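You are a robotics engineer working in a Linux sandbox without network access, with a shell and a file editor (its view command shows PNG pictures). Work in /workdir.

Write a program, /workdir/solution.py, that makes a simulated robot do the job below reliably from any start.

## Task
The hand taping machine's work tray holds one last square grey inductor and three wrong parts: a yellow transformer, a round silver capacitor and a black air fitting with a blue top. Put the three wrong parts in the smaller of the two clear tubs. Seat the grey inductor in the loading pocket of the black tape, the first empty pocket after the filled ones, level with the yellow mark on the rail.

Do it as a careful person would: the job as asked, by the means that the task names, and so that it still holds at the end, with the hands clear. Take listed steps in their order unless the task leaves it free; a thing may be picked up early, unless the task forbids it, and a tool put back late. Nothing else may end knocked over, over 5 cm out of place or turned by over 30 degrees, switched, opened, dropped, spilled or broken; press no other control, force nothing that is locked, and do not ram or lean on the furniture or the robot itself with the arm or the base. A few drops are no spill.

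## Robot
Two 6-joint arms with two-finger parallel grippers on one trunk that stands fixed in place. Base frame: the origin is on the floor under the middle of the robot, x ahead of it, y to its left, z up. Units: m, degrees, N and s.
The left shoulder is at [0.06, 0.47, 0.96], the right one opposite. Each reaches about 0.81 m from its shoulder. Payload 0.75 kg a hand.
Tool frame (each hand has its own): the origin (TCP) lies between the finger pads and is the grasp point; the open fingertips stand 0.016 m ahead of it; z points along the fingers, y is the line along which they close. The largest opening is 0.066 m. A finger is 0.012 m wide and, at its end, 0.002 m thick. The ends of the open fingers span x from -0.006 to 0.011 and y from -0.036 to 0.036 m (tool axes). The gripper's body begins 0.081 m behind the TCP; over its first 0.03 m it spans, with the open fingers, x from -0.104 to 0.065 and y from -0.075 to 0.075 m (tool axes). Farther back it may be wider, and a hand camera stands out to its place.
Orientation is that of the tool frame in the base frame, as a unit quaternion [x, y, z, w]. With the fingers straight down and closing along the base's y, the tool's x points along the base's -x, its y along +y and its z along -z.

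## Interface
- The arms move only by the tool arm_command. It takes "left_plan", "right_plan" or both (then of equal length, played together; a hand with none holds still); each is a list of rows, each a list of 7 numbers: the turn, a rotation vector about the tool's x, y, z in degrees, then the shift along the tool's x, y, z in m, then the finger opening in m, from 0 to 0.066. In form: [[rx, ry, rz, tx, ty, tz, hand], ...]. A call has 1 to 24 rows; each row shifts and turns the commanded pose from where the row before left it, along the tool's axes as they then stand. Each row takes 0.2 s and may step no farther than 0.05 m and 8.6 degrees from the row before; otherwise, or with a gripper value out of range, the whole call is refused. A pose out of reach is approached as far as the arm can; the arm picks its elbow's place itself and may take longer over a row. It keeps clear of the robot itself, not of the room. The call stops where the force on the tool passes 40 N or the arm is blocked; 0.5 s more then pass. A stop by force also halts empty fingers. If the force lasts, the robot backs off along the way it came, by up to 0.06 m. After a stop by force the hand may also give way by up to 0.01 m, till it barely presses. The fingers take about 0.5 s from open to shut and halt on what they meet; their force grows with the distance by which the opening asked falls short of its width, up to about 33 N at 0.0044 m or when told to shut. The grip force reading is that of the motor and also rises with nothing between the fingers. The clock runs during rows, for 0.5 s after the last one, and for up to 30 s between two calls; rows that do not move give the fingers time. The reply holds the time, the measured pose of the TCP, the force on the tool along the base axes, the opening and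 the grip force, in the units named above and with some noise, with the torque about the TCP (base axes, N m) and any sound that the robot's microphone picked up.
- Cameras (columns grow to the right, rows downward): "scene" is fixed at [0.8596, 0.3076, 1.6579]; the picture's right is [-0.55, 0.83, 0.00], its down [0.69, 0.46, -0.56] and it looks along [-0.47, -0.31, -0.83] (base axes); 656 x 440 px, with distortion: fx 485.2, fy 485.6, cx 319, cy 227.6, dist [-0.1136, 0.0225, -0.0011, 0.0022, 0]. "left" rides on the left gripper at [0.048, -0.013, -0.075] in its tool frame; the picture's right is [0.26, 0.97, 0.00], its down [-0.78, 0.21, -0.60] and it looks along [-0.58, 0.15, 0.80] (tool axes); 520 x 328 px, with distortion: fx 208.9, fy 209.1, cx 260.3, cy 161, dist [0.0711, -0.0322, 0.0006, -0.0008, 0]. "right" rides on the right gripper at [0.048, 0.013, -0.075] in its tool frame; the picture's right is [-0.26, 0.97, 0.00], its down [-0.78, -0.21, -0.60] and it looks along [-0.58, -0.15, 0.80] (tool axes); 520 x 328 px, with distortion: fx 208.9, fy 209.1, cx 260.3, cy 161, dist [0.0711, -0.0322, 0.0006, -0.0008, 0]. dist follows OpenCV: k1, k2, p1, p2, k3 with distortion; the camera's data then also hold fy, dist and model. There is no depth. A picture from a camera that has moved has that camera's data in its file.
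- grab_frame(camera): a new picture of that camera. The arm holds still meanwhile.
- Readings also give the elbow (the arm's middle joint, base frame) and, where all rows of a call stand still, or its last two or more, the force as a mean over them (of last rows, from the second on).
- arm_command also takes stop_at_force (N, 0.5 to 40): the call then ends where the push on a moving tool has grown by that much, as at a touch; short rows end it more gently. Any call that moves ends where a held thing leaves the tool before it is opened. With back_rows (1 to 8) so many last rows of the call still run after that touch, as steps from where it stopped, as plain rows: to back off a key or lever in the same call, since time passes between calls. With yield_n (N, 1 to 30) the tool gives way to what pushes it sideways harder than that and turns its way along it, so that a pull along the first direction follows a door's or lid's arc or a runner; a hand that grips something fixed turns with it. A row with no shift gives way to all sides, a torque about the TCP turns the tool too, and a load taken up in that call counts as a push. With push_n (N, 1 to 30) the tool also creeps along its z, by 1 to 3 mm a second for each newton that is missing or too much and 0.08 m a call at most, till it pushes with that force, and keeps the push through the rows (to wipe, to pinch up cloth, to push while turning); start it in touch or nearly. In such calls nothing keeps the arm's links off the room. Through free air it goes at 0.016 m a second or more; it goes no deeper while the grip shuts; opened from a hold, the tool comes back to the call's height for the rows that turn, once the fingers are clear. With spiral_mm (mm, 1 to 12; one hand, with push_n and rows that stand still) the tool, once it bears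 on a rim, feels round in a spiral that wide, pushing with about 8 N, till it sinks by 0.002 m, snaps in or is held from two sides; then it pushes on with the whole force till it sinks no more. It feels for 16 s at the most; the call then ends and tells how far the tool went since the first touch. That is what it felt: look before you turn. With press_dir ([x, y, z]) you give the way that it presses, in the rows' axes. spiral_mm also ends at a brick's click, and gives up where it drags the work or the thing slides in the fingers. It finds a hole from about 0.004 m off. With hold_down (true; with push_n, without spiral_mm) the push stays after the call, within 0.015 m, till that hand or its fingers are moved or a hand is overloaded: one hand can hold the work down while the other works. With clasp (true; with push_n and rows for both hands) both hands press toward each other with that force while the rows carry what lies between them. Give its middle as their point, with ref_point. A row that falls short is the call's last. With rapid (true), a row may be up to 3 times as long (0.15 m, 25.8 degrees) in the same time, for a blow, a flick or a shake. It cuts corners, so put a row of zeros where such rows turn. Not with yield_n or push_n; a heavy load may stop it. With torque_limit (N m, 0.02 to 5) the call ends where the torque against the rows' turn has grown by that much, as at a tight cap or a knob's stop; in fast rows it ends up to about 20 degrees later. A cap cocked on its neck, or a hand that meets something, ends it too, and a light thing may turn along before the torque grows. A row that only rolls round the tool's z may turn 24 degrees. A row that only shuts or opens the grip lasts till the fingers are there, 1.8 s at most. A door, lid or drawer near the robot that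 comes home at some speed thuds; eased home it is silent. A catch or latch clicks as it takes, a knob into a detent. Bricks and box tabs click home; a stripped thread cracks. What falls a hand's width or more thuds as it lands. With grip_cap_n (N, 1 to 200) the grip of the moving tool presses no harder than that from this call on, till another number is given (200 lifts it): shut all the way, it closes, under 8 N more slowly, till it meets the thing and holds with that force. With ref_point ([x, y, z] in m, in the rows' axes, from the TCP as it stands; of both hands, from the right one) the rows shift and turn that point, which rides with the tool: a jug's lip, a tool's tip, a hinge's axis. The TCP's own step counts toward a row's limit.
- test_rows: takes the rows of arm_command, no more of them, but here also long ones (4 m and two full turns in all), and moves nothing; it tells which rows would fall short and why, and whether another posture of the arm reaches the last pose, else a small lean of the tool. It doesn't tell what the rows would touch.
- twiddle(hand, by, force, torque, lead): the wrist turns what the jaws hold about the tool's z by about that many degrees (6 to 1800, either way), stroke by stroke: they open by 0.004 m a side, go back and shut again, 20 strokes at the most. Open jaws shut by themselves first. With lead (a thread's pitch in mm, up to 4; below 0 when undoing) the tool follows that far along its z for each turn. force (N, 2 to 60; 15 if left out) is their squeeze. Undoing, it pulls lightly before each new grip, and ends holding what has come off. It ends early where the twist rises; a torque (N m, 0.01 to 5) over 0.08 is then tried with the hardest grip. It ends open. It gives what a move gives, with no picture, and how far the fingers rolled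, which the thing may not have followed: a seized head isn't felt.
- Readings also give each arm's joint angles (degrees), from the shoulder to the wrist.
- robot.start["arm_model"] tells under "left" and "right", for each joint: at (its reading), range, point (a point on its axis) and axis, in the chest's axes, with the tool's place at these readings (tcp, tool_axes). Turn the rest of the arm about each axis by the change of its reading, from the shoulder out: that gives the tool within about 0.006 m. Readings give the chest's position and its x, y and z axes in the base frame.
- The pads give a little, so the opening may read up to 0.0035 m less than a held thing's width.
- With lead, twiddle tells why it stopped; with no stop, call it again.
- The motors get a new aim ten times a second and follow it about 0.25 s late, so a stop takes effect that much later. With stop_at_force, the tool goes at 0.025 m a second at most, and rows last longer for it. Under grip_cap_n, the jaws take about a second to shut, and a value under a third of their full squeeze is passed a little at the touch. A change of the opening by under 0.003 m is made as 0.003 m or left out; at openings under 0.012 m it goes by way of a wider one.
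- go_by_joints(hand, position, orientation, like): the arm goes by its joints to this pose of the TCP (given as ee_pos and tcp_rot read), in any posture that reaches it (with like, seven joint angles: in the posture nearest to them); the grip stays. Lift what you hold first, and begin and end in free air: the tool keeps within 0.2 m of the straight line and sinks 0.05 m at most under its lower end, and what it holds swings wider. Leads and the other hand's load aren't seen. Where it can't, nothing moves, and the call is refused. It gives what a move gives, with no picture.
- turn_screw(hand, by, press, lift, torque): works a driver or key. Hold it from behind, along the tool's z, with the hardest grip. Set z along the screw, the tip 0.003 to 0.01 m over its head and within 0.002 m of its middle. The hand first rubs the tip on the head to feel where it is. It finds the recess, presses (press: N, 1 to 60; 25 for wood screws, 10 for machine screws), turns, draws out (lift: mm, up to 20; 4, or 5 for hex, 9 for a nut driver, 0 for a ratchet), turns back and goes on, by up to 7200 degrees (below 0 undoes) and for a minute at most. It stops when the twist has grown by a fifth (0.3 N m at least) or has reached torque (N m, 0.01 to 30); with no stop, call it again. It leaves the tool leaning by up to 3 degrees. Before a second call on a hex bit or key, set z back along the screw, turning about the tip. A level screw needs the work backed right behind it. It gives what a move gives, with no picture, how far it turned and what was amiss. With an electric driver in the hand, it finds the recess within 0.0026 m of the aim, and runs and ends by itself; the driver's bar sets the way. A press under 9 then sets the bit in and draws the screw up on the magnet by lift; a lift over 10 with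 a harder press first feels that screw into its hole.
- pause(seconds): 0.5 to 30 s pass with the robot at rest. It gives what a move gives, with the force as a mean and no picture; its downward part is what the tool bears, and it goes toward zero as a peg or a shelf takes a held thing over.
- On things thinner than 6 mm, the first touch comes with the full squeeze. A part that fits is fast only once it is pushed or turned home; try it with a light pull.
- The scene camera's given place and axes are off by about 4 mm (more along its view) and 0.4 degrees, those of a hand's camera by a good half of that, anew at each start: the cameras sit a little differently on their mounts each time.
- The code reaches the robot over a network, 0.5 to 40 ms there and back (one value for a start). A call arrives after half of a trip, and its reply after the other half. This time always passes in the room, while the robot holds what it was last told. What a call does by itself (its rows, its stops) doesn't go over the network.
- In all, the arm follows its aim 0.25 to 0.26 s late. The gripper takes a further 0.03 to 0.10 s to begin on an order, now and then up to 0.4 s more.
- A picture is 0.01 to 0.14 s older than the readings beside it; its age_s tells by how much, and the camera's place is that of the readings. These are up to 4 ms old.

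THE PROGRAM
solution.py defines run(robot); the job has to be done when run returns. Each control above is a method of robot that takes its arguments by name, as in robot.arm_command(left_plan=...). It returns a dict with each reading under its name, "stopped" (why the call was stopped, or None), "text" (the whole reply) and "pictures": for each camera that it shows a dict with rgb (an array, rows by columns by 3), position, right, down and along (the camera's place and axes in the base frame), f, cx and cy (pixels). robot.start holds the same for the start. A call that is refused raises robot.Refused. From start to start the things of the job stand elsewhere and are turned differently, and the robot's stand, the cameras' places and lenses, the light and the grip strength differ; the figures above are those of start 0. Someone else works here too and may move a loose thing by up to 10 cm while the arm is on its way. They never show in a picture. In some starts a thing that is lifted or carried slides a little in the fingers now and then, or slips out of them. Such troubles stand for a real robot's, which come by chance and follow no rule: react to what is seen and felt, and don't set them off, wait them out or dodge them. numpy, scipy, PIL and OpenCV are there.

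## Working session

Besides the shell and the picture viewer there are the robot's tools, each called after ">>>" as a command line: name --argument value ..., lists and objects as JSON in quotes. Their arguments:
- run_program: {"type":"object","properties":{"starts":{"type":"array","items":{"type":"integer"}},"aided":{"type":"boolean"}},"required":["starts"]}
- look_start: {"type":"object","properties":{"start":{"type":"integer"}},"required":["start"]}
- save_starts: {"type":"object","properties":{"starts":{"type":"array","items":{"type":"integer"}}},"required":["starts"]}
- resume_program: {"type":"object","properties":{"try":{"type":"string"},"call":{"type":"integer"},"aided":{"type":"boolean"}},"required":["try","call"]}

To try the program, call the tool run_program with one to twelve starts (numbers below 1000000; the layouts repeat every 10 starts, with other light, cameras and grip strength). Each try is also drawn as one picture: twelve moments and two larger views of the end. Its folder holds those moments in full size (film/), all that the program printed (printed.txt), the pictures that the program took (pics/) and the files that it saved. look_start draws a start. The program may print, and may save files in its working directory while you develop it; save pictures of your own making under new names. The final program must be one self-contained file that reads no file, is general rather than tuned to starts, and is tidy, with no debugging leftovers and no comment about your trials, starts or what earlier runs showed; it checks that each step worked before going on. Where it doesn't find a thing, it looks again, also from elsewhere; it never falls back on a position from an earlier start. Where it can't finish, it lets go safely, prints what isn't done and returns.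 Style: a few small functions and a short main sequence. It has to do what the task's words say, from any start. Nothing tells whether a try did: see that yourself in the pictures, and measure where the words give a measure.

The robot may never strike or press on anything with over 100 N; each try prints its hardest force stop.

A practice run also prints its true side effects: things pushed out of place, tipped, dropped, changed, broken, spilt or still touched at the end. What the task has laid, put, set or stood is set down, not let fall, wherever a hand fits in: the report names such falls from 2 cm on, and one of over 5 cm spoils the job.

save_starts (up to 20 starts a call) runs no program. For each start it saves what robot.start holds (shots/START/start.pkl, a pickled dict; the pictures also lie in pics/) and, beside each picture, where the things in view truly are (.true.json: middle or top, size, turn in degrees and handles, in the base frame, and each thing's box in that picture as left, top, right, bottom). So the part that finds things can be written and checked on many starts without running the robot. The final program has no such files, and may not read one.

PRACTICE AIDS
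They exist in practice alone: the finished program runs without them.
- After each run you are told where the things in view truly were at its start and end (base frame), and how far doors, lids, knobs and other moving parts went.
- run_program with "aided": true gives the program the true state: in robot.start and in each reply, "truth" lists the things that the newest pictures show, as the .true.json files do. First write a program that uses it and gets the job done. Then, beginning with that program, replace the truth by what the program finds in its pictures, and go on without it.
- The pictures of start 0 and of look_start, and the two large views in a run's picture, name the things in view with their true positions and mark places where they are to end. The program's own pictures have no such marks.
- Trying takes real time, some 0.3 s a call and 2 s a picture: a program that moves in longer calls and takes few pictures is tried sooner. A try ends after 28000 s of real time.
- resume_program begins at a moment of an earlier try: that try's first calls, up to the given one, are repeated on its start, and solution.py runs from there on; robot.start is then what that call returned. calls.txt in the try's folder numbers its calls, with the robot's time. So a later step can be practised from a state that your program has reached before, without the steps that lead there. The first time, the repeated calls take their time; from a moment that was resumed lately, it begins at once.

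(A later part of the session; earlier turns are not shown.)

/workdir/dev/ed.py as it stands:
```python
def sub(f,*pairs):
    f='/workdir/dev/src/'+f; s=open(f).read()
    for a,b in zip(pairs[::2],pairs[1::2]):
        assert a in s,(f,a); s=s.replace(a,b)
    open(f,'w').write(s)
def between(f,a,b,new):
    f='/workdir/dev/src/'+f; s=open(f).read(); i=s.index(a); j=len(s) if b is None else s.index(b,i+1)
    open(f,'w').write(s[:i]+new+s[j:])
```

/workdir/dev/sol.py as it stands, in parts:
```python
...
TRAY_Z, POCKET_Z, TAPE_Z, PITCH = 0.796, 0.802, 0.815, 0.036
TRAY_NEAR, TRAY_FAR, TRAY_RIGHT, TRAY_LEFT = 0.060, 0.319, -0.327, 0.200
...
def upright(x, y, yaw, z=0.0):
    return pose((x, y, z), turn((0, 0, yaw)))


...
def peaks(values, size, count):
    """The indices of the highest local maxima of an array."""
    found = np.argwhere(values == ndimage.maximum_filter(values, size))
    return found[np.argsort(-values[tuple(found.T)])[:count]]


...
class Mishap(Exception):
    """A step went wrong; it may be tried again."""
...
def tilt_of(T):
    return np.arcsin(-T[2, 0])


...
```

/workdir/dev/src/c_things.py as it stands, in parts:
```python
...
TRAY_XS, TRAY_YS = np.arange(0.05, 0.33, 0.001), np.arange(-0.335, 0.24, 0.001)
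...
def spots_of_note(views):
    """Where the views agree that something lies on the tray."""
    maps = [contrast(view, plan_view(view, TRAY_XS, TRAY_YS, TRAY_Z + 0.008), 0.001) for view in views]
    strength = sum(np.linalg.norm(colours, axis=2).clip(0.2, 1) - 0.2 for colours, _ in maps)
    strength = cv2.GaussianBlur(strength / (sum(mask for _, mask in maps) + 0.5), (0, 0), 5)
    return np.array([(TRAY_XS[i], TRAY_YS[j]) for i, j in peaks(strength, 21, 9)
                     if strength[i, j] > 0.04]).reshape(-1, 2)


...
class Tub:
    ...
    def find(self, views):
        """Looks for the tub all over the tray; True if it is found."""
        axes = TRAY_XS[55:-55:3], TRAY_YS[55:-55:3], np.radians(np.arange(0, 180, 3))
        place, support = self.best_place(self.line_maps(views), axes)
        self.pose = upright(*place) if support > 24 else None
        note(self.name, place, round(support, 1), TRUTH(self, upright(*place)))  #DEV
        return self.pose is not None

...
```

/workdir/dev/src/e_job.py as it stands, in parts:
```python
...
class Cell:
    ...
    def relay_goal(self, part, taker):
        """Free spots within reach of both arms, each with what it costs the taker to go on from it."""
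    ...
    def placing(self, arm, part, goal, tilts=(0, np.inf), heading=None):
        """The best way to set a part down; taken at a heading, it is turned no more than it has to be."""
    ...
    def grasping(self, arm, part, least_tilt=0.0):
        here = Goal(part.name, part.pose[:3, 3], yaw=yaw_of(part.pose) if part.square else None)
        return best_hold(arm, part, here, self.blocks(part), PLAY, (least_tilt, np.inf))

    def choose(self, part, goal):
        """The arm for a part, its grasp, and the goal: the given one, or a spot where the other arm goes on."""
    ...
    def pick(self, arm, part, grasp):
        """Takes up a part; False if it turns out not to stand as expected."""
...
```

```bash
cd /workdir/dev; cat src/e_job.py; cat hooks.py; cat build.py; cat show.sh; cat off.py
```

```text
# ---------------------------------------------------------------- the job

def describe(arm, T): return "h%.0f t%.0f l%.0f r%.3f" % (*(Rotation.from_matrix(T[:3, :3] @ np.diag([-1, 1, -1])).as_euler("ZYX", degrees=True) * (1, -1, 1)), arm.posture(T[:3, 3], T[:3, 2])[0])  #DEV
def find_machine(robot):
    """The machine's pose in the base frame, and the robot's latest readings."""
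    readings = shot = robot.start
    for _ in range(3):
        machine = locate_machine(View(shot["pictures"]["scene"]))
        if machine is not None:
            return machine, readings
        up_and_back = [[0, 0, 0, 0.01, 0, -0.02, OPEN]] * 2
        readings = robot.arm_command(left_plan=up_and_back, right_plan=up_and_back)
        shot = robot.grab_frame(camera="scene")
    raise Mishap("the machine was not found")


class Cell:
    """The two arms, and what is known of the things on the tray."""
    LOOKOUTS = {"left": [(-0.03, 0.11, 1.0, 0, 0), (-0.02, -0.06, 1.03, -20, 12), (0.05, 0.08, 1.0, -10, 10),
                         (0.04, 0.12, 1.03, -10, 22), (0.08, 0.0, 1.02, -25, 32)],
                "right": [(-0.03, -0.12, 1.0, 20, 0), (0.0, -0.24, 1.03, 5, 14), (0.05, -0.22, 1.0, 10, 10),
                          (0.06, -0.14, 1.02, 30, 30), (0.10, -0.26, 1.02, 10, 30)]}

    def __init__(self, robot):
        self.parts = make_parts()
        self.tubs = self.small_tub, self.large_tub = make_tubs()
        machine, readings = find_machine(robot)
        self.arms = [Arm(robot, side, machine, readings) for side in self.LOOKOUTS]

    def blocks(self, but=None):
        tubs = [wall for tub in self.tubs if tub.pose is not None for wall in tub.blocks()]
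        parts = [part.block() for part in self.parts if part is not but and part.pose is not None]
        return MACHINE_BLOCKS + tubs + parts

    def floor(self, points):
        """The points, lowered onto the tray or onto the bottom of the tub that they are in."""
        points = np.c_[points[:, :2], np.full(len(points), TRAY_Z)]
        for tub in self.tubs:
            points[tub.contains(points), 2] += 0.004
        return points

    def travel(self, arm, goal, held=None):
        """Takes an arm to a pose in free air, after the other one has made way."""
        for other in self.arms:
            if other is not arm:
                self.park(other)
        self.go(arm, goal, held)

    def go(self, arm, goal, held=None):
        points = arm.outline(max(arm.width, arm.opening))
        if held:
            points = np.vstack([points, carry(held.in_hand, held.corners())])
        for waypoint in route(arm, goal, points, self.blocks(held)):
            if not np.allclose(waypoint, arm.tool, atol=0.004):
                arm.move(waypoint, step=0.015 if held else 0.025)

    def park(self, arm):
        x, y = arm.shoulder[:2] + (0.21, -0.12 if arm.side == "left" else 0.12)
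        rest = pose((x, y, 1.05), pointing(0.0, 0.0))
        if np.linalg.norm(arm.tool[:3, 3] - rest[:3, 3]) > 0.05:
            self.go(arm, rest)

    def withdraw(self, arm):
        """Lifts an empty hand above the tubs, and opens it wide."""
        arm.move(arm.within_reach(raised(arm.tool, self.small_tub.top + 0.035)), step=0.01)
        arm.opening = OPEN

    def photograph(self, arm, poses, held=None):
        shots = []
        for T in poses:
            self.travel(arm, T, held)
            shots.append(arm.photograph())
        return shots

    def look(self, arm):
        return arm.register(*arm.photograph())

    def inspect(self, arm, target, turns, tilt, distance, held=None):
        """Views of one place from several sides."""
        poses = [viewpoint(arm, target, turn_away, tilt, distance) for turn_away in turns]
        return [arm.register(*shot) for shot in self.photograph(arm, poses, held)]

    def survey(self, wanted):
        """Looks the tray over for the tubs and some parts; again, from other places, while any is missing."""
        views = []
        for shift in ((0, 0, 0), (0.03, -0.05, -0.03), (0.05, 0.05, -0.02)):
            for arm in self.arms:
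                arm.opening = OPEN
                shots = self.photograph(arm, [pose(np.add(lookout[:3], shift), pointing(*np.radians(lookout[3:])))
                                              for lookout in self.LOOKOUTS[arm.side]])
                if not arm.calibrated:
                    arm.calibrate(shots)
                views += [arm.register(*shot) for shot in shots if arm.calibrated]
            if all(arm.calibrated for arm in self.arms) and all([tub.find(views) for tub in self.tubs]):
                if self.find_parts(views, wanted):
                    return
        if any(tub.pose is None for tub in self.tubs):
            raise Mishap("the tubs were not found")

    def find_parts(self, views, wanted):
        """Finds parts wherever the views show them, the clear cases first; True if all were found."""
        views = [view.copy() for view in views]
        for part in wanted:
            part.pose = None
        for least in (0.75, FAINTEST):
            tried = []
            while missing := [part for part in wanted if part.pose is None]:
                for part in self.parts:
                    part.hide(views)
                spots = [spot for spot in self.floor(spots_of_note(views))
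                         if all(np.linalg.norm(spot - old) > 0.005 for old in tried)]
                if not spots:
                    break
                tried.append(spots[0])
                best = max((part.roughly(views, spots[0]) for part in missing), key=lambda sighting: sighting.gain)
                best.part.adopt(views, best, least)
        return not missing

    def track(self, part, view):
        """Finds a part again near where it was; False if it is no longer there."""
        for other in self.parts:
            if other is not part:
                other.hide([view])
        attitudes = [(part.rest, yaw) for yaw in yaw_of(part.pose) + np.radians(span(45, 15))]
        return part.adopt([view], part.fit([view], part.pose[:3, 3], attitudes, 0.01, 0.001))

    def tub_goal(self):
        spots = grid(span(0.056, 0.007), span(0.035, 0.007), (0.003, 0.009, 0.015, 0.028))
        return Goal("small tub", carry(self.small_tub.pose, spots + (0, 0, 0.004)), (spots[:, 2] / 0.004) ** 2,
                    leans=(-20, -10, 0, 10, 20), tolerance=0.008)

    def pocket_goal(self):
        return Goal("pocket", (0, 0, POCKET_Z + 0.005), yaw=0.0, tolerance=0.003)

    def relay_goal(self, part, taker):
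        """Free spots within reach of both arms, each with what it costs the taker to go on from it."""
        blocks = self.blocks(part)
        spots = self.floor(grid(np.arange(TRAY_NEAR + 0.02, TRAY_FAR, 0.015),
                                np.arange(TRAY_RIGHT + 0.03, TRAY_LEFT, 0.015)))
        spots = spots[np.argsort(sum(np.linalg.norm(spots - arm.shoulder, axis=1) ** 4 for arm in self.arms))]
        spots = spots[clearance(spots[:, None], blocks) > 0.025][:50]
        cost = [best_hold(taker, part, Goal("relay", spot), blocks, PLAY)[0] for spot in spots]
        return Goal("relay", spots + (0, 0, 0.002), np.array(cost))

    def placing(self, arm, part, goal, tilts=(0, np.inf), heading=None):
        """The best way to set a part down; taken at a heading, it is turned no more than it has to be."""
        blocks = self.blocks(part)
        room = clearance(goal.spots[:, None], blocks) - 0.013
        crowded = np.where(room > 0, ((0.008 - room).clip(0) / 0.004) ** 2, np.inf)
        goal = copy.copy(goal)
        goal.cost = goal.cost + crowded
        if goal.yaw is not None and heading is not None:
            goal.yaw, goal.period = heading - wrapped(yaw_of(part.pose) - goal.yaw, goal.period), 2 * np.pi
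        return best_hold(arm, part, goal, blocks, 0.006, tilts)

    def grasping(self, arm, part, least_tilt=0.0):
        here = Goal(part.name, part.pose[:3, 3], yaw=yaw_of(part.pose) if part.square else None)
        return best_hold(arm, part, here, self.blocks(part), PLAY, (least_tilt, np.inf))

    def choose(self, part, goal):
        """The arm for a part, its grasp, and the goal: the given one, or a spot where the other arm goes on."""
        arms = sorted(self.arms, key=lambda arm: self.grasping(arm, part)[0])
        for arm in arms:
            if self.grasping(arm, part)[1] is not None:
                place = self.placing(arm, part, goal)[1]
                if place is not None:
                    return arm, self.grasping(arm, part, tilt_of(place))[1], goal
        relay = self.relay_goal(part, arms[1])
        place = self.placing(arms[0], part, relay)[1]
        grasp = None if place is None else self.grasping(arms[0], part, tilt_of(place))[1]
        if grasp is None:
            raise Mishap("no hand can take it there")
        return arms[0], grasp, relay

    def pick(self, arm, part, grasp):
        """Takes up a part; False if it turns out not to stand as expected."""
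        note("pick", arm.side, part.name, describe(arm, grasp))  #DEV
        planned = part.pose
        arm.opening = part.size[:2].max() + PLAY
        self.travel(arm, lifted(grasp, 0.045))
        for height, tolerance in ((0.018, 0.008), (0.0, 0.003)):
            if not self.track(part, self.look(arm)):
                return False
            shift, twist = part.pose[:3, 3] - planned[:3, 3], yaw_of(np.linalg.inv(planned) @ part.pose)
            if np.linalg.norm(shift) > 0.007 or part.square and abs(wrapped(twist, np.pi / 2)) > 0.25:
                return False
            arm.settle(lifted(pose(shift) @ grasp, height), tolerance)
        part.taken_at = arm.tool
        arm.grip(0.0)
        if part.square:
            part.pose = part.pose @ upright(0, 0, wrapped(heading_of(arm.tool) - yaw_of(part.pose), np.pi / 2))
        part.in_hand = np.linalg.inv(arm.tool) @ part.pose
        part.in_hand[1, 3] = 0
        note("  gripped", round(arm.width * 1e3, 1))  #DEV
        arm.move(arm.within_reach(lifted(arm.tool, 0.03)), step=0.008)
        self.look(arm)  #DEV
        return True

    def set_down(self, arm, part, place, tolerance):
        """Carries the held part to a pose of the tool, lets go of it there and lifts the hand clear."""
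        self.travel(arm, lifted(place, 0.035), part)
        self.look(arm)
        arm.move(lifted(place, 0.012))
        arm.settle(place, tolerance)
        self.look(arm)  #DEV
        part.pose = arm.tool @ part.in_hand
        part.pose = upright(*part.pose[:2, 3], yaw_of(part.pose), self.floor(part.pose[None, :3, 3])[0, 2])
        arm.grip(max(arm.width, part.size[:2].max()) + 0.01)
        self.withdraw(arm)

    def put(self, arm, part, goal):
        """Sets the held part down at a goal."""
        tilt = tilt_of(arm.tool)
        least, place, spot = self.placing(arm, part, goal, (tilt, tilt), heading_of(arm.tool))
        if place is None:
            raise Mishap(f"there is no room at the {goal.name}")
        corners = carry(place @ part.in_hand, part.corners())
        place = pose(spot - (*corners.mean(0)[:2], corners[:, 2].min())) @ place
        note("put", arm.side, part.name, goal.name, spot, "cost", float(least), describe(arm, place))  #DEV
        if goal.name == "small tub": self.inspect(arm, self.small_tub.pose[:3, 3] + (0, 0, 0.03), (-15, 15), 20, 0.27, part)  #DEV
        self.set_down(arm, part, place, goal.tolerance)

    def check(self, arm, part, goal):
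        """Looks where a part has come to rest."""
        if goal.name == "pocket":
            views = self.inspect(arm, np.array([0, 0, TAPE_Z]), (-40, 0, 40), 25, 0.17)
            part.pose = upright(0, 0, 0, POCKET_Z)
        elif goal.name == "small tub":
            views = self.inspect(arm, self.small_tub.pose[:3, 3] + (0, 0, 0.01), (-35, 0, 35), 18, 0.25)
            self.small_tub.follow(views)
            self.find_parts(views, [other for other in self.parts if other is part or self.in_small_tub(other)])
        else:
            self.find_parts(self.inspect(arm, part.pose[:3, 3], (0,), 15, 0.19), [part])

    def recover(self, arm, part):
        """After a mishap: a part still held goes back to where it was, and the hand is lifted clear."""
        if arm.holding:
            self.set_down(arm, part, lifted(part.taken_at, 0.002), 0.005)
        self.withdraw(arm)
        part.pose = None

    def deliver(self, part, make_goal, arrived):
        """Brings a part to its goal, unless it is seen to be there."""
        for _ in range(8):
            if part.pose is None:
                self.survey(self.parts)
            if part.pose is None:
                raise Mishap("it was not found")
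            if arrived(part):
                return
            arm, grasp, goal = self.choose(part, make_goal())
            try:
                if self.pick(arm, part, grasp):
                    self.put(arm, part, goal)
                    self.check(arm, part, goal)
                else:
                    self.withdraw(arm)
            except Mishap as mishap:
                note("MISHAP", str(mishap))  #DEV
                self.recover(arm, part)
        raise Mishap("too many attempts failed")

    def in_small_tub(self, part):
        return part.pose is not None and self.small_tub.contains(part.pose[None, :3, 3])[0]

    def in_pocket(self, part):
        return abs(part.pose[:2, 3]).max() < 0.007


def run(robot):
    cell = Cell(robot)
    cell.survey(cell.parts)
    *wrong_parts, inductor = cell.parts
    steps = [(part, cell.tub_goal, cell.in_small_tub) for part in wrong_parts] * 2
    for part, make_goal, arrived in steps + [(inductor, cell.pocket_goal, cell.in_pocket)]:
        try:
            cell.deliver(part, make_goal, arrived)
        except Mishap as mishap:
            print(f"Not done: the {part.name} is not known to be in the {make_goal().name}: {mishap}.")
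    for arm in cell.arms:
        cell.park(arm)
"""dev-only: logging and truth overrides"""
import pickle, numpy as np, sol
from sol import *
class Proxy:
    def __init__(s,robot):
        s._r=robot; s.start=robot.start; s.Refused=robot.Refused; s.log=[]; s.truth={}; s.see(robot.start)
    def see(s,r):
        s.fresh={t['name'].replace('far hand taper ',''):t for t in r.get('truth',[])}; s.truth.update(s.fresh)
    def __getattr__(s,n):
        def f(**k):
            r=getattr(s._r,n)(**k); s.see(r); s.log.append((n,k,r)); return r
        return f
def tpose(R,name):
    t=R.truth[name]; P=np.array([*R.truth['loading pocket']['top'][:2],0]); c=np.array(t['centre'])-P
    return upright(c[0],c[1],np.radians(t.get('yaw',0)),t['foot_top_z'][0])
def install(robot,aided):
    R=Proxy(robot); views=R.views=[]
    reg=Arm.register
    def register(arm,view,camera):
        v=reg(arm,view,camera)
        views.append(dict(side=arm.side,pic=view.pic,pose=v.pose,tool=v.pose@np.linalg.inv(arm.in_hand(arm.error)),width=view.width,error=arm.error.copy(),truth=view.truth,call=view.call,opening=view.opening)); return v
    Arm.register=register
    ph=Arm.photograph
    def photograph(arm):
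        v,c=ph(arm); v.pic=R.log[-1][2]['pictures'][arm.side]; v.truth=dict(R.truth); v.call=len(R.log); v.width=arm.width; v.opening=arm.opening; return v,c
    Arm.photograph=photograph
    def TRUTH(thing,T):
        n={'small tub':'reject tub','large tub':'inductor feed tub'}.get(thing.name,thing.name)
        if n not in R.truth: return ''
        U=tpose(R,n); return 'err(%.1f,%.1f,%.0f%s)'%(*(T-U)[:2,3]*1e3,np.degrees(wrapped(yaw_of(T)-yaw_of(U),np.pi/2)),' LYING' if R.truth[n].get('tilt',0)>20 else '')
    sol.TRUTH=TRUTH
    return R
def main(robot,aided=False):
    R=install(robot,aided)
    try: sol.run(R)
    finally:
        pickle.dump(dict(start=R.start,log=R.log,views=R.views),open('dump.pkl','wb'))
import glob,re,sys
src=''.join(open(f).read() for f in sorted(glob.glob('/workdir/dev/src/[a-z]_*.py')))
open('/workdir/dev/sol.py','w').write(src)
if 'final' in sys.argv:
    open('/workdir/solution.py','w').write(''.join(l for l in src.splitlines(True) if '#DEV' not in l))
#!/bin/bash
for r in "$@"; do echo "== $r"; cut -c1-170 /workdir/runs/$r/notes.txt | tr '\n' '~' | sed 's/~  / /g; s/settle //g; s/, /,/g' | tr '~' '\n'; done
"""offline helpers: views with truth"""
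import pickle, numpy as np, cv2, sol, glob
from sol import *
RUNS=sorted(r.split('/')[-2] for r in glob.glob('/workdir/runs/*/dump.pkl') if int(r.split('/')[-2][:3])>=6)
def load(run): return pickle.load(open(f'/workdir/runs/{run}/dump.pkl','rb'))
def mk(v):
    w=View(v['pic']); w.pose=v['pose']; w.tool=v['tool']; w.width=v['width']; w.truth=v['truth']; w.side=v['side']; w.call=v['call']
    cam=np.linalg.inv(v['tool'])@v['pose']
    for b in finger_bodies(v['width']): w.cover(w.free,b,3,camera=cam)
    return w
def tp(T,name):
    t=T[name]; P=np.array([*T['loading pocket']['top'][:2],0]); c=np.array(t['centre'])-P
    return upright(c[0],c[1],np.radians(t.get('yaw',0)),t['foot_top_z'][0])
def img(w): return np.ascontiguousarray(w.rgb.clip(0,255).astype(np.uint8)[...,::-1])
```

```bash
cd /workdir/dev; cat ed.py; python3 - <<'E'
from ed import *
sub('c_things',"self.pose = upright(*place) if support > 24 else None","self.pose = upright(*place, TRAY_Z) if support > 24 else None",
"            self.pose = upright(*place)\n","            self.pose = upright(*place, TRAY_Z)\n")
E
grep -n "upright(\*place" src/c_things.py; ls /workdir/runs | tail -20; cat /workdir/solution.py
```

```text
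def sub(f,*pairs):
    f='/workdir/dev/src/'+f; s=open(f).read()
    for a,b in zip(pairs[::2],pairs[1::2]):
        assert a in s,(f,a); s=s.replace(a,b)
    open(f,'w').write(s)
def between(f,a,b,new):
    f='/workdir/dev/src/'+f; s=open(f).read(); i=s.index(a); j=len(s) if b is None else s.index(b,i+1)
    open(f,'w').write(s[:i]+new+s[j:])
240:        self.pose = upright(*place) if support > 24 else None
241:        note(self.name, place, round(support, 1), TRUTH(self, upright(*place)))  #DEV
248:        note("  tub", (place - old) * (1e3, 1e3, 57.3), round(support, 1), round(self.support(maps, old[None])[0], 1), TRUTH(self, upright(*place)))  #DEV
250:            self.pose = upright(*place)
005_start2
005_start7
006_start5
007_start1
007_start5
007_start8
008_start10
008_start12
008_start13
008_start14
008_start16
008_start17
008_start19
008_start21
009_start10
009_start13
010_start10
010_start13
010_start21
010_start8
import sys; sys.path.insert(0,'/workdir/dev')
import hooks
def run(robot): hooks.main(robot)Traceback (most recent call last):
  File "<stdin>", line 2, in <module>
  File "/workdir/dev/ed.py", line 2, in sub
    f='/workdir/dev/src/'+f; s=open(f).read()
                               ~~~~^^^
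FileNotFoundError: [Errno 2] No such file or directory: '/workdir/dev/src/c_things'
```

```bash
cd /workdir/dev; python3 - <<'E'
from ed import *
sub('c_things.py',"self.pose = upright(*place) if support > 24 else None","self.pose = upright(*place, TRAY_Z) if support > 24 else None",
"            self.pose = upright(*place)\n","            self.pose = upright(*place, TRAY_Z)\n",
"""for i, j in peaks(strength, 21, 9)
                     if strength[i, j] > 0.04]""","""for i, j in peaks(strength, 21, 9)
                     if strength[i, j] > 0.04 and TRAY_XS[i] > TRAY_NEAR + 0.003]""")
between('e_job.py',"    def choose(self","    def pick(self",'''    def choose(self, part, goal):
        """The arm for a part, its grasp, and the goal: the given one, or a spot where the other arm goes on."""
        takers = [arm for arm in self.arms if self.placing(arm, part, goal)[1] is not None]
        givers = [arm for arm in self.arms if self.grasping(arm, part)[1] is not None]
        if not takers or not givers:
            raise Mishap("no hand can reach it there")
        arm = min([arm for arm in givers if arm in takers] or givers, key=lambda arm: self.grasping(arm, part)[0])
        goal = goal if arm in takers else self.relay_goal(part, takers[0])
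        place = self.placing(arm, part, goal)[1]
        if place is None:
            raise Mishap("the hands have no free spot in common")
        return arm, self.grasping(arm, part, tilt_of(place))[1], goal

''')
E
python3 build.py
```

```text
(no output)
```

>>> run_program --starts '[10,13,8,21]' --aided true

```text
start 10: the program ran to its end; ended at 525 s after 300 calls; force stops 0; side effects: none; picture: runs/011_start10/film.png
truly, at the start (base frame, m): transformer middle [0.495, -0.035, 0.803], turned 8.0 degrees; far hand taper reject tub middle [0.616, -0.064, 0.826], turned -106.0 degrees; capacitor middle [0.462, -0.103, 0.804], turned -44.0 degrees; air fitting middle [0.59, 0.289, 0.807], turned -19.0 degrees; inductor middle [0.542, 0.101, 0.807], turned -84.0 degrees; far hand taper loading pocket top [0.39, 0.16, 0.802], turned -90.0 degrees; inductor feed tub middle [0.514, 0.16, 0.818], turned -86.0 degrees; far hand taper feed button middle [0.308, -0.01, 0.778], slid to -0.0 (shut 0.0, open 0.004)
truly, at the end (base frame, m): transformer middle [0.631, -0.079, 0.807], turned 53.0 degrees; far hand taper reject tub middle [0.616, -0.064, 0.826], turned -106.0 degrees; capacitor middle [0.659, -0.041, 0.808], turned -37.0 degrees; inductor middle [0.389, 0.159, 0.809], turned -86.0 degrees; far hand taper loading pocket top [0.39, 0.16, 0.802], turned -90.0 degrees; narrow carrier tape reel middle [0.459, -0.58, 0.828], turned 90.0 degrees; inductor feed tub middle [0.514, 0.159, 0.818], turned -87.0 degrees; far hand taper sealing head middle [0.39, 0.66, 0.834], slid to -0.0 (shut 0.0, open 0.011); far hand taper feed button middle [0.308, -0.01, 0.778], slid to -0.0 (shut 0.0, open 0.004); far hand taper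 power switch middle [0.577, 0.66, 0.975], turned to 25.0 degrees (shut -25.0, open 25.0)
truly, parts that move: far hand taper feed button slides from 0 (shut) to 4 (open) mm: -0 at the start, -0 to -0 on the way, -0 at the end; far hand taper supply spindle turns from 0 (shut) to 360 (open) degrees: -0.1 at the start, -0.1 to -0.1 on the way, -0.1 at the end; far hand taper sealing head slides from 0 (shut) to 11 (open) mm: -0 at the start, -0 to -0 on the way, -0 at the end; far hand taper power switch turns from -25 (shut) to 25 (open) degrees: 25 at the start, 25 to 25 on the way, 25 at the end; far hand taper heat dial turns from 0 (shut) to 210 (open) degrees: 140 at the start, 140 to 140 on the way, 140 at the end; far hand taper emergency stop button slides from 0 (shut) to 12 (open) mm: 0 at the start, 0 to 0 on the way, 0 at the end
Not done: the air fitting is not known to be in the small tub: it was not found.
Not done: the air fitting is not known to be in the small tub: no hand can reach it there.

start 13: the program ran to its end; ended at 361 s after 224 calls; force stops 0; side effects: none; picture: runs/011_start13/film.png
truly, at the start (base frame, m): transformer middle [0.48, -0.081, 0.803], turned 47.0 degrees; far hand taper reject tub middle [0.635, -0.024, 0.826], turned -93.0 degrees; capacitor middle [0.522, -0.061, 0.804], turned -128.0 degrees; air fitting middle [0.47, 0.342, 0.807], turned 99.0 degrees; inductor middle [0.579, 0.143, 0.807], turned -84.0 degrees; far hand taper loading pocket top [0.39, 0.16, 0.802], turned -90.0 degrees; far hand taper feed button middle [0.308, -0.01, 0.778], slid to -0.0 (shut 0.0, open 0.004); inductor feed tub middle [0.55, 0.201, 0.818], turned -86.0 degrees
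truly, at the end (base frame, m): transformer middle [0.646, -0.032, 0.809], turned -15.0 degrees; far hand taper reject tub middle [0.635, -0.024, 0.826], turned -93.0 degrees; capacitor middle [0.624, -0.037, 0.808], turned 28.0 degrees; air fitting middle [0.611, -0.083, 0.809], turned 88.0 degrees; inductor middle [0.388, 0.162, 0.809], turned -89.0 degrees; far hand taper loading pocket top [0.39, 0.16, 0.802], turned -90.0 degrees; narrow carrier tape reel middle [0.459, -0.58, 0.828], turned 90.0 degrees; inductor feed tub middle [0.55, 0.201, 0.818], turned -86.0 degrees; far hand taper sealing head middle [0.39, 0.66, 0.834], slid to -0.0 (shut 0.0, open 0.011); far hand taper feed button middle [0.308, -0.01, 0.778], slid to -0.0 (shut 0.0, open 0.004)
truly, parts that move: far hand taper feed button slides from 0 (shut) to 4 (open) mm: -0 at the start, -0 to -0 on the way, -0 at the end; far hand taper supply spindle turns from 0 (shut) to 360 (open) degrees: -0.1 at the start, -0.1 to -0.1 on the way, -0.1 at the end; far hand taper sealing head slides from 0 (shut) to 11 (open) mm: -0 at the start, -0 to -0 on the way, -0 at the end; far hand taper heat dial turns from 0 (shut) to 210 (open) degrees: 140 at the start, 140 to 140 on the way, 140 at the end; far hand taper power switch turns from -25 (shut) to 25 (open) degrees: 25 at the start, 25 to 25 on the way, 25 at the end; far hand taper emergency stop button slides from 0 (shut) to 12 (open) mm: 0 at the start, 0 to 0 on the way, 0 at the end
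Not done: the capacitor is not known to be in the small tub: no hand can reach it there.
Not done: the capacitor is not known to be in the small tub: no hand can reach it there.

start 8: the program ran to its end; ended at 315 s after 197 calls; force stops 0; side effects: none; picture: runs/011_start8/film.png
truly, at the start (base frame, m): transformer middle [0.537, -0.078, 0.803], turned 70.0 degrees; far hand taper reject tub middle [0.671, -0.14, 0.826], turned 84.0 degrees; capacitor middle [0.58, -0.183, 0.804], turned -56.0 degrees; air fitting middle [0.618, 0.224, 0.807], turned 21.0 degrees; inductor middle [0.629, 0.034, 0.807], turned -84.0 degrees; far hand taper loading pocket top [0.44, 0.06, 0.802], turned -90.0 degrees; far hand taper feed button middle [0.358, -0.11, 0.778], slid to -0.0 (shut 0.0, open 0.004); inductor feed tub middle [0.6, 0.093, 0.818], turned -86.0 degrees
truly, at the end (base frame, m): transformer middle [0.681, -0.151, 0.807], turned -9.0 degrees; far hand taper reject tub middle [0.671, -0.14, 0.826], turned 84.0 degrees; capacitor middle [0.69, -0.103, 0.808], turned -81.0 degrees; air fitting middle [0.697, -0.165, 0.809], turned -13.0 degrees; inductor middle [0.438, 0.055, 0.809], turned -90.0 degrees; far hand taper loading pocket top [0.44, 0.06, 0.802], turned -90.0 degrees; far hand taper sealing head middle [0.44, 0.56, 0.834], slid to -0.0 (shut 0.0, open 0.011); far hand taper feed button middle [0.358, -0.11, 0.778], slid to -0.0 (shut 0.0, open 0.004); far hand taper power switch middle [0.627, 0.56, 0.975], turned to 25.0 degrees (shut -25.0, open 25.0); far hand taper heat dial middle [0.629, 0.55, 0.885], turned to 140.0 degrees (shut 0.0, open 210.0)
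truly, parts that move: far hand taper feed button slides from 0 (shut) to 4 (open) mm: -0 at the start, -0 to -0 on the way, -0 at the end; far hand taper sealing head slides from 0 (shut) to 11 (open) mm: -0 at the start, -0 to -0 on the way, -0 at the end; far hand taper power switch turns from -25 (shut) to 25 (open) degrees: 25 at the start, 25 to 25 on the way, 25 at the end; far hand taper heat dial turns from 0 (shut) to 210 (open) degrees: 140 at the start, 140 to 140 on the way, 140 at the end; far hand taper emergency stop button slides from 0 (shut) to 12 (open) mm: 0 at the start, 0 to 0 on the way, 0 at the end

start 21: the program ran to its end; ended at 324 s after 206 calls; force stops 1, the hardest at 40 N; side effects: none; picture: runs/011_start21/film.png
truly, at the start (base frame, m): transformer middle [0.501, 0.029, 0.803], turned 107.0 degrees; far hand taper reject tub middle [0.62, -0.007, 0.826], turned -177.0 degrees; capacitor middle [0.473, -0.1, 0.804], turned 108.0 degrees; air fitting middle [0.582, 0.326, 0.807], turned -136.0 degrees; inductor middle [0.579, 0.122, 0.807], turned -84.0 degrees; far hand taper loading pocket top [0.39, 0.16, 0.802], turned -90.0 degrees; inductor feed tub middle [0.55, 0.18, 0.818], turned -86.0 degrees; far hand taper feed button middle [0.308, -0.01, 0.778], slid to -0.0 (shut 0.0, open 0.004)
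truly, at the end (base frame, m): transformer middle [0.592, -0.016, 0.807], turned 68.0 degrees; far hand taper reject tub middle [0.62, -0.007, 0.826], turned -177.0 degrees; capacitor middle [0.613, 0.003, 0.808], turned 12.0 degrees; air fitting middle [0.587, -0.045, 0.811], turned -162.0 degrees; inductor middle [0.389, 0.159, 0.809], turned -90.0 degrees; far hand taper loading pocket top [0.39, 0.16, 0.802], turned -90.0 degrees; narrow carrier tape reel middle [0.459, -0.58, 0.828], turned 90.0 degrees; far hand taper sealing head middle [0.39, 0.66, 0.834], slid to -0.0 (shut 0.0, open 0.011); inductor feed tub middle [0.55, 0.18, 0.818], turned -86.0 degrees; far hand taper feed button middle [0.308, -0.01, 0.778], slid to -0.0 (shut 0.0, open 0.004); far hand taper power switch middle [0.577, 0.66, 0.975], turned to 25.0 degrees (shut -25.0, open 25.0)
truly, parts that move: far hand taper feed button slides from 0 (shut) to 4 (open) mm: -0 at the start, -0 to -0 on the way, -0 at the end; far hand taper supply spindle turns from 0 (shut) to 360 (open) degrees: -0.1 at the start, -0.1 to -0.1 on the way, -0.1 at the end; far hand taper sealing head slides from 0 (shut) to 11 (open) mm: -0 at the start, -0 to -0 on the way, -0 at the end; far hand taper power switch turns from -25 (shut) to 25 (open) degrees: 25 at the start, 25 to 25 on the way, 25 at the end; far hand taper heat dial turns from 0 (shut) to 210 (open) degrees: 140 at the start, 140 to 140 on the way, 140 at the end; far hand taper emergency stop button slides from 0 (shut) to 12 (open) mm: 0 at the start, 0 to 0 on the way, 0 at the end
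```

```bash
cd /workdir/dev; ./show.sh 011_start10 011_start13
```

```text
== 011_start10
left cal [1.3,0.9,-0.5,-3.5,-0.0,1.9] [-2.2,-2.4,4.7,-2.6,-0.3,2.8] 756 714
right cal [0.2,0.5,-0.6,-1.4,0.4,-1.0] [-6.0,0.0,2.1,-0.9,-3.6,3.4] 594 476
small tub [0.227,-0.224,1.283] 42.1 err(1.0,0.0,-0)
large tub [0.126,0.001,1.632] 35.5 err(2.0,1.0,-0) see air r0 s0.91 [0.202,0.131] 17 err(2.0,1.5,36) see tra r0 s0.83 [0.106,-0.195] 6 err(1.0,0.0,-2) see ind r0 s0.91 [0.153,-0.058] 7 err(0.5,1.0,1) see cap r0 s1.07 [0.073,-0.264] 45 err(1.0,-1.0,-1)
pick right transformer h6 t26 l0 r0.549 see tra r0 s0.87 [0.107,-0.194] 8 err(1.5,0.5,0) [0.4,0.4,0.3] see tra r0 s0.96 [0.106,-0.194] 8 err(1.0,1.0,0) [-0.8,0.2,-1.5] gripped 16.8
put right transformer small tub [0.238,-0.235,0.809] cost 15.204 h68 t30 l-10 r0.589 [1.1,-1.1,1.1] tub [0.0,0.0,0.5] 27.8 27.7 err(1.0,0.0,0) see tra r0 s0.89 [0.242,-0.239] 51 err(0.0,0.0,-2)
pick right capacitor h8 t33 l0 r0.457 see cap r0 s1.10 [0.074,-0.263] 45 err(1.5,-0.5,-1) [0.4,-0.7,-1.0] see cap r0 s1.12 [0.074,-0.263] 41 err(1.5,-0.5,-5) [-2.7,-0.4,-3.3] [2.4,1.2,3.5] [-0.0,-1.2,-0.3] gripped 19.5
put right capacitor small tub [0.255,-0.203,0.809] cost 17.684 h60 t40 l-10 r0.591 [2.8,0.1,5.3] tub [-1.0,0.0,0.5] 27.7 27.5 err(0.0,0.0,0) see tra r0 s0.90 [0.242,-0.238] 53 err(0.5,0.5,0) see cap r0 s0.98 [0.269,-0.201] 53 err(0.0,0.0,0)
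pick left air fitting h-82 t20 l-0 r0.538 see air r0 s0.88 [0.2,0.128] -24 err(0.0,-1.0,-5) [-0.0,0.0,4.8] see air r0 s0.90 [0.2,0.128] -71 err(0.0,-1.5,38) [-3.8,0.6,-4.0] [3.1,1.8,-1.1] [0.3,-0.4,0.7] gripped 16.2
put left air fitting relay [0.08,-0.177,0.798] cost 0.288 h-52 t20 l0 r0.572 [1.7,-0.1,0.4] see air r0 s0.89 [0.082,-0.177] 6 err(0.0,-1.0,-5)
pick right air fitting h30 t33 l0 r0.509 see air r0 s0.85 [0.083,-0.175] -26 err(1.0,0.5,-37) [0.6,0.5,0.1] see air r0 s0.88 [0.084,-0.175] -34 err(2.0,1.0,-45) [1.1,-0.2,1.7] gripped 14.4
STOPPED stopped in row 7 (right hand): the held thing left the tool; the commanded pose is now the [0.085,-0.176,0.849] 0.0
MISHAP the fingers are empty
small tub [0.227,-0.224,1.283] 40.4 err(1.0,0.0,-0)
large tub [0.125,0.001,1.632] 36.2 err(1.0,1.0,-0) see tra r0 s0.91 [0.242,-0.238] 53 err(1.0,0.5,0) see ind r0 s0.86 [0.152,-0.058] 8 err(0.0,1.0,2) see cap r0 s1.04 [0.27,-0.201] 54 err(1.0,0.0,1) see air r1 s0.42 [0.064,-0.012] 178 err(6.5,194.0,-43 LYING) see air r3 s0.37 [0.052,0.07] 8 err(-5.5,276.0,-33 LYING) see air r1 s0.25 [0.072,-0.084] -163 err(15.0,121.5,-24 LYING) see air r3 s0.14 [0.054,-0.036] 40 err(-3.0,170.0,-1 LYING) see air r1 s0.41 [0.301,0.092] 154 err(244.0,298.0,23 LYING) see air r1 s0.16 [0.258,-0.331] 87 err(200.5,-125.0,-44 LYING) see air r1 s0.28 [0.216,-0.144] 122 err(158.5,62.0,-9 LYING) see air r3 s0.05 [0.103,0.204] 39 err(46.0,410.0,-2 LYING) see air r1 s0.14 [0.308,0.203] 170 err(251.0,409.0,39 LYING) see air r1 s0.42 [0.064,-0.012] 178 err(6.5,194.0,-43 LYING) see air r3 s0.37 [0.052,0.07] 8 err(-5.5,276.0,-33 LYING) see air r1 s0.25 [0.072,-0.084] -163 err(15.0,121.5,-24 LYING) see air r3 s0.14 [0.054,-0.036] 40 err(-3.0,170.0,-1 LYING) see air r1 s0.41 [0.301,0.092] 154 err(244.0,298.0,23 LYING)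 see air r1 s0.16 [0.258,-0.331] 87 err(200.5,-125.0,-44 LYING) see air r1 s0.28 [0.216,-0.144] 122 err(158.5,62.0,-9 LYING) see air r3 s0.05 [0.103,0.204] 39 err(46.0,410.0,-2 LYING) see air r1 s0.14 [0.308,0.203] 170 err(251.0,409.0,39 LYING)
small tub [0.227,-0.224,1.283] 58.5 err(1.0,0.0,-1)
large tub [0.125,0.0,1.632] 48.0 err(1.0,0.0,-0) see tra r0 s0.91 [0.242,-0.239] 53 err(1.0,0.0,0) see ind r0 s0.87 [0.153,-0.058] 8 err(1.0,1.0,2) see cap r0 s0.98 [0.27,-0.201] 49 err(0.5,-0.5,-4) see air r1 s0.41 [0.064,-0.014] 176 err(6.5,192.0,-45 LYING) see air r3 s0.38 [0.053,0.072] 9 err(-4.5,278.0,-32 LYING) see air r1 s0.25 [0.072,-0.083] -163 err(14.5,122.5,-24 LYING) see air r1 s0.40 [0.302,0.093] 161 err(245.0,299.0,30 LYING) see air r3 s0.20 [0.058,-0.038] 36 err(1.0,168.0,-5 LYING) see air r1 s0.14 [0.307,0.201] -177 err(250.0,407.0,-38 LYING) see air r3 s0.01 [0.089,0.21] 49 err(32.0,416.0,8 LYING) see air r1 s0.04 [0.245,-0.329] -12 err(188.0,-123.0,37 LYING) see air r3 s0.20 [0.145,-0.089] -4 err(88.0,117.0,-45 LYING) see air r1 s0.41 [0.064,-0.014] 176 err(6.5,192.0,-45 LYING) see air r3 s0.38 [0.053,0.072] 9 err(-4.5,278.0,-32 LYING) see air r1 s0.25 [0.072,-0.083] -163 err(14.5,122.5,-24 LYING) see air r1 s0.40 [0.302,0.093] 161 err(245.0,299.0,30 LYING) see air r3 s0.20 [0.058,-0.038] 36 err(1.0,168.0,-5 LYING) see air r1 s0.14 [0.307,0.201] -177 err(250.0,407.0,-38 LYING) see air r3 s0.01 [0.089,0.21] 49 err(32.0,416.0,8 LYING) see air r1 s0.04 [0.245,-0.329] -12 err(188.0,-123.0,37 LYING) see air r3 s0.20 [0.145,-0.089] -4 err(88.0,117.0,-45 LYING)
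small tub [0.227,-0.225,1.283] 70.1 err(1.0,-1.0,-0)
large tub [0.125,0.001,1.632] 58.5 err(1.0,1.0,-0) see tra r0 s0.89 [0.242,-0.238] 53 err(1.0,0.5,0) see ind r0 s0.82 [0.153,-0.058] 8 err(0.5,1.0,2) see cap r0 s0.94 [0.27,-0.201] 47 err(0.5,-0.5,-6) see air r1 s0.43 [0.062,-0.013] -176 err(4.5,192.5,-37 LYING) see air r1 s0.26 [0.072,-0.084] -167 err(15.0,122.0,-28 LYING) see air r3 s0.21 [0.058,-0.039] 38 err(0.5,167.0,-3 LYING) see air r0 s0.36 [0.309,0.088] 15 err(252.0,294.0,-26 LYING) see air r1 s0.06 [0.252,-0.331] 87 err(194.5,-125.0,-44 LYING) see air r3 s0.03 [0.102,0.194] 20 err(45.0,400.0,-21 LYING) see air r3 s0.23 [0.146,-0.089] 30 err(89.0,117.0,-11 LYING) see air r1 s0.18 [0.311,0.201] 162 err(254.0,407.0,31 LYING) see air r1 s0.43 [0.062,-0.013] -176 err(4.5,192.5,-37 LYING) see air r1 s0.26 [0.072,-0.084] -167 err(15.0,122.0,-28 LYING) see air r3 s0.21 [0.058,-0.039] 38 err(0.5,167.0,-3 LYING) see air r0 s0.36 [0.309,0.088] 15 err(252.0,294.0,-26 LYING) see air r1 s0.06 [0.252,-0.331] 87 err(194.5,-125.0,-44 LYING) see air r3 s0.03 [0.102,0.194] 20 err(45.0,400.0,-21 LYING) see air r3 s0.23 [0.146,-0.089] 30 err(89.0,117.0,-11 LYING) see air r1 s0.18 [0.311,0.201] 162 err(254.0,407.0,31 LYING)
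small tub [0.227,-0.224,1.283] 41.3 err(1.0,0.0,-0)
large tub [0.125,0.001,1.632] 35.3 err(1.0,1.0,-0) see tra r0 s0.91 [0.242,-0.238] 51 err(1.0,0.5,-2) see ind r0 s0.85 [0.152,-0.058] 4 err(0.0,1.0,-2) see cap r0 s1.00 [0.27,-0.201] 54 err(0.5,0.0,1) see air r1 s0.42 [0.064,-0.012] 180 err(6.5,193.5,-41 LYING) see air r1 s0.36 [0.053,0.069] -33 err(-4.5,275.0,16 LYING) see air r1 s0.25 [0.072,-0.084] -163 err(15.0,121.5,-24 LYING) see air r3 s0.15 [0.055,-0.035] 40 err(-2.5,171.0,-1 LYING) see air r1 s0.41 [0.301,0.094] 154 err(244.0,300.0,23 LYING) see air r1 s0.63 [0.308,0.214] -174 err(251.0,420.0,-35 LYING) see air r3 s0.05 [0.101,0.204] 34 err(43.5,409.5,-7 LYING) see air r1 s0.28 [0.215,-0.144] 122 err(158.0,62.0,-9 LYING) see air r1 s0.19 [0.254,-0.33] -12 err(197.0,-124.0,37 LYING) see air r1 s0.42 [0.064,-0.012] 180 err(6.5,193.5,-41 LYING) see air r1 s0.36 [0.053,0.069] -33 err(-4.5,275.0,16 LYING) see air r1 s0.25 [0.072,-0.084] -163 err(15.0,121.5,-24 LYING) see air r3 s0.15 [0.055,-0.035] 40 err(-2.5,171.0,-1 LYING) see air r1 s0.41 [0.301,0.094] 154 err(244.0,300.0,23 LYING) see air r1 s0.63 [0.308,0.214] -174 err(251.0,420.0,-35 LYING)
pick left inductor h-78 t17 l0 r0.567 see ind r0 s1.04 [0.151,-0.058] 12 err(-1.5,1.0,6) [-0.0,0.9,3.9] see ind r0 s1.04 [0.151,-0.058] 8 err(-1.5,1.0,2) [0.7,3.0,-4.2] [-1.5,0.3,-3.4] [-0.6,-1.5,0.6] gripped 17.1
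put left inductor pocket [0.0,0.0,0.807] cost 0.916 h-90 t17 l-0 r0.420 [0.3,-1.0,1.4]
== 011_start13
left cal [-0.3,0.0,0.1,3.0,-1.3,0.3] [-4.2,7.2,2.9,-2.6,-0.1,1.4] 904 809
right cal [0.1,0.7,-0.6,-2.4,2.8,2.0] [-2.3,6.0,3.1,0.8,-2.4,1.7] 541 423
small tub [0.245,-0.184,1.51] 44.7 err(0.0,0.0,-0)
large tub [0.161,0.041,1.623] 40.4 err(1.0,0.0,-1) see air r0 s0.87 [0.081,0.184] 36 err(1.0,1.5,27) see tra r0 s0.87 [0.091,-0.241] 43 err(0.5,-0.5,-4) see ind r0 s0.87 [0.19,-0.017] 10 err(0.5,0.0,4) see cap r0 s1.02 [0.133,-0.22] 56 err(1.0,0.5,4)
pick right transformer h43 t30 l0 r0.464 see tra r0 s0.91 [0.091,-0.241] 47 err(0.5,-0.5,-0) [0.4,0.7,1.3] see tra r0 s0.94 [0.091,-0.241] 47 err(0.5,-0.5,-0) [0.4,-0.4,0.4] gripped 16.9
put right transformer small tub [0.252,-0.184,0.815] cost 33.931 h0 t36 l20 r0.592 [0.4,-1.7,-0.5] tub [1.0,0.0,0.5] 32.1 31.8 err(1.0,0.0,0) see tra r1 s0.95 [0.256,-0.193] -12 err(-0.5,-0.5,2 LYING)
pick right capacitor h45 t30 l-0 r0.511 see cap r0 s0.95 [0.131,-0.221] 52 err(-1.0,0.0,0) [0.2,-1.1,-3.3] see cap r0 s0.91 [0.132,-0.22] 56 err(-0.5,0.5,4) [0.2,1.5,2.1] gripped 15.4
put right capacitor small tub [0.229,-0.211,0.828] cost 60.16 h0 t33 l10 r0.587 [1.5,-3.1,-3.1] tub [0.0,0.0,1.0] 32.2 32.0 err(0.0,0.0,0) see tra r1 s1.00 [0.255,-0.193] -12 err(-1.0,-0.5,3 LYING) see cap r3 s0.42 [0.291,-0.318] -2 err(58.0,-119.5,-33 LYING) see cap r1 s0.46 [0.207,-0.148] 98 err(-26.0,49.5,-23 LYING) see cap r1 s0.46 [0.202,-0.245] 170 err(-31.5,-47.5,-41 LYING) see cap r1 s0.44 [0.26,-0.314] -135 err(27.0,-116.5,14 LYING) see cap r1 s0.51 [0.281,-0.252] -162 err(47.5,-54.0,-13 LYING) see cap r0 s0.55 [0.307,0.084] 54 err(74.0,282.0,23 LYING) see cap r1 s0.46 [0.228,-0.197] -90 err(-5.0,1.0,-31 LYING) see cap r1 s0.43 [0.211,-0.115] 45 err(-22.5,83.0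,14 LYING) see cap r0 s0.46 [0.204,-0.239] 2 err(-29.0,-41.0,-29 LYING) see cap r3 s0.42 [0.291,-0.318] -2 err(58.0,-119.5,-33 LYING) see cap r1 s0.46 [0.207,-0.148] 98 err(-26.0,49.5,-23 LYING) see cap r1 s0.46 [0.202,-0.245] 170 err(-31.5,-47.5,-41 LYING) see cap r1 s0.44 [0.26,-0.314] -135 err(27.0,-116.5,14 LYING) see cap r1 s0.51 [0.281,-0.252] -162 err(47.5,-54.0,-13 LYING) see cap r0 s0.55 [0.307,0.084] 54 err(74.0,282.0,23 LYING)
pick left capacitor h0 t33 l0 r0.576 see cap r0 s0.06 [0.293,0.07] 3 err(60.0,268.0,-28 LYING)
small tub [0.245,-0.184,1.51] 44.1 err(0.0,0.0,-0)
large tub [0.161,0.041,1.641] 41.9 err(1.0,0.0,0) see tra r1 s0.92 [0.256,-0.193] -12 err(-0.5,0.0,3 LYING) see air r0 s0.86 [0.081,0.184] -6 err(1.0,1.5,-15) see ind r0 s0.84 [0.19,-0.017] 6 err(1.0,0.0,0) see cap r0 s0.58 [0.306,0.092] 45 err(72.5,290.0,14 LYING) see cap r1 s0.28 [0.156,-0.048] -127 err(-77.0,150.0,22 LYING) see cap r1 s0.48 [0.102,-0.031] -83 err(-131.5,167.0,-24 LYING) see cap r0 s0.54 [0.234,-0.197] 28 err(0.5,1.0,-3 LYING) see cap r0 s0.43 [0.105,0.122] 21 err(-128.0,320.0,-10 LYING) see cap r0 s0.30 [0.107,0.094] 4 err(-126.0,292.0,-27 LYING) see cap r1 s0.64 [0.287,-0.312] -122 err(53.5,-113.5,27 LYING) see cap r0 s0.97 [0.313,0.212] 45 err(79.5,410.0,14 LYING)
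pick left air fitting h30 t20 l-0 r0.393 see air r0 s0.93 [0.081,0.185] -61 err(1.0,2.5,20) [-0.6,0.7,-0.9] see air r0 s0.93 [0.081,0.185] -112 err(1.0,2.5,-31) [-0.1,0.2,-0.6] gripped 16.3
put left air fitting relay [0.08,-0.162,0.798] cost 0.345 h-52 t20 l0 r0.565 [-0.1,0.2,0.2] see air r0 s0.85 [0.079,-0.163] 40 err(0.5,-0.5,22)
pick right air fitting h23 t33 l-0 r0.518 see air r0 s0.94 [0.081,-0.162] 21 err(2.5,1.0,3) [1.6,0.0,4.0] see air r0 s0.92 [0.081,-0.161] 0 err(3.0,1.5,-18) [1.0,0.1,-0.2] gripped 16.1
put right air fitting small tub [0.23,-0.204,0.828] cost 59.894 h0 t33 l10 r0.592 [1.1,-2.0,-1.8] tub [1.0,0.0,0.5] 31.4 31.1 err(1.0,0.0,0) see tra r1 s1.01 [0.256,-0.193] -12 err(-0.5,-1.5,3 LYING) see air r1 s0.71 [0.22,-0.244] -51 err(-1.0,-1.5,41 LYING) see air r1 s0.37 [0.297,-0.318] 92 err(76.0,-75.0,4 LYING) see air r1 s0.34 [0.203,-0.148] 180 err(-18.5,94.5,2 LYING) see air r1 s0.24 [0.26,-0.325] 67 err(38.5,-82.0,-21 LYING) see air r0 s0.35 [0.308,0.084] -10 err(86.5,326.5,-8 LYING) see air r1 s0.30 [0.288,-0.254] 105 err(67.0,-11.0,17 LYING) see air r1 s0.19 [0.249,-0.194] 85 err(28.0,49.0,-3 LYING) see air r1 s0.23 [0.209,-0.115] 147 err(-12.0,128.0,-31 LYING) see air r1 s0.32 [0.15,0.204] -92 err(-71.0,447.0,0 LYING) see air r1 s0.71 [0.22,-0.244] -51 err(-1.0,-1.5,41 LYING)
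pick left inductor h-76 t26 l-0 r0.558 see ind r0 s1.05 [0.189,-0.017] 8 err(0.0,0.0,2) [2.3,0.2,-0.1] see ind r0 s1.07 [0.189,-0.017] 10 err(0.0,0.0,4) [-0.2,2.5,-1.1] gripped 16.9
put left inductor pocket [0.0,0.0,0.807] cost 1.512 h-90 t23 l0 r0.408 [-0.3,1.2,-0.1]
```

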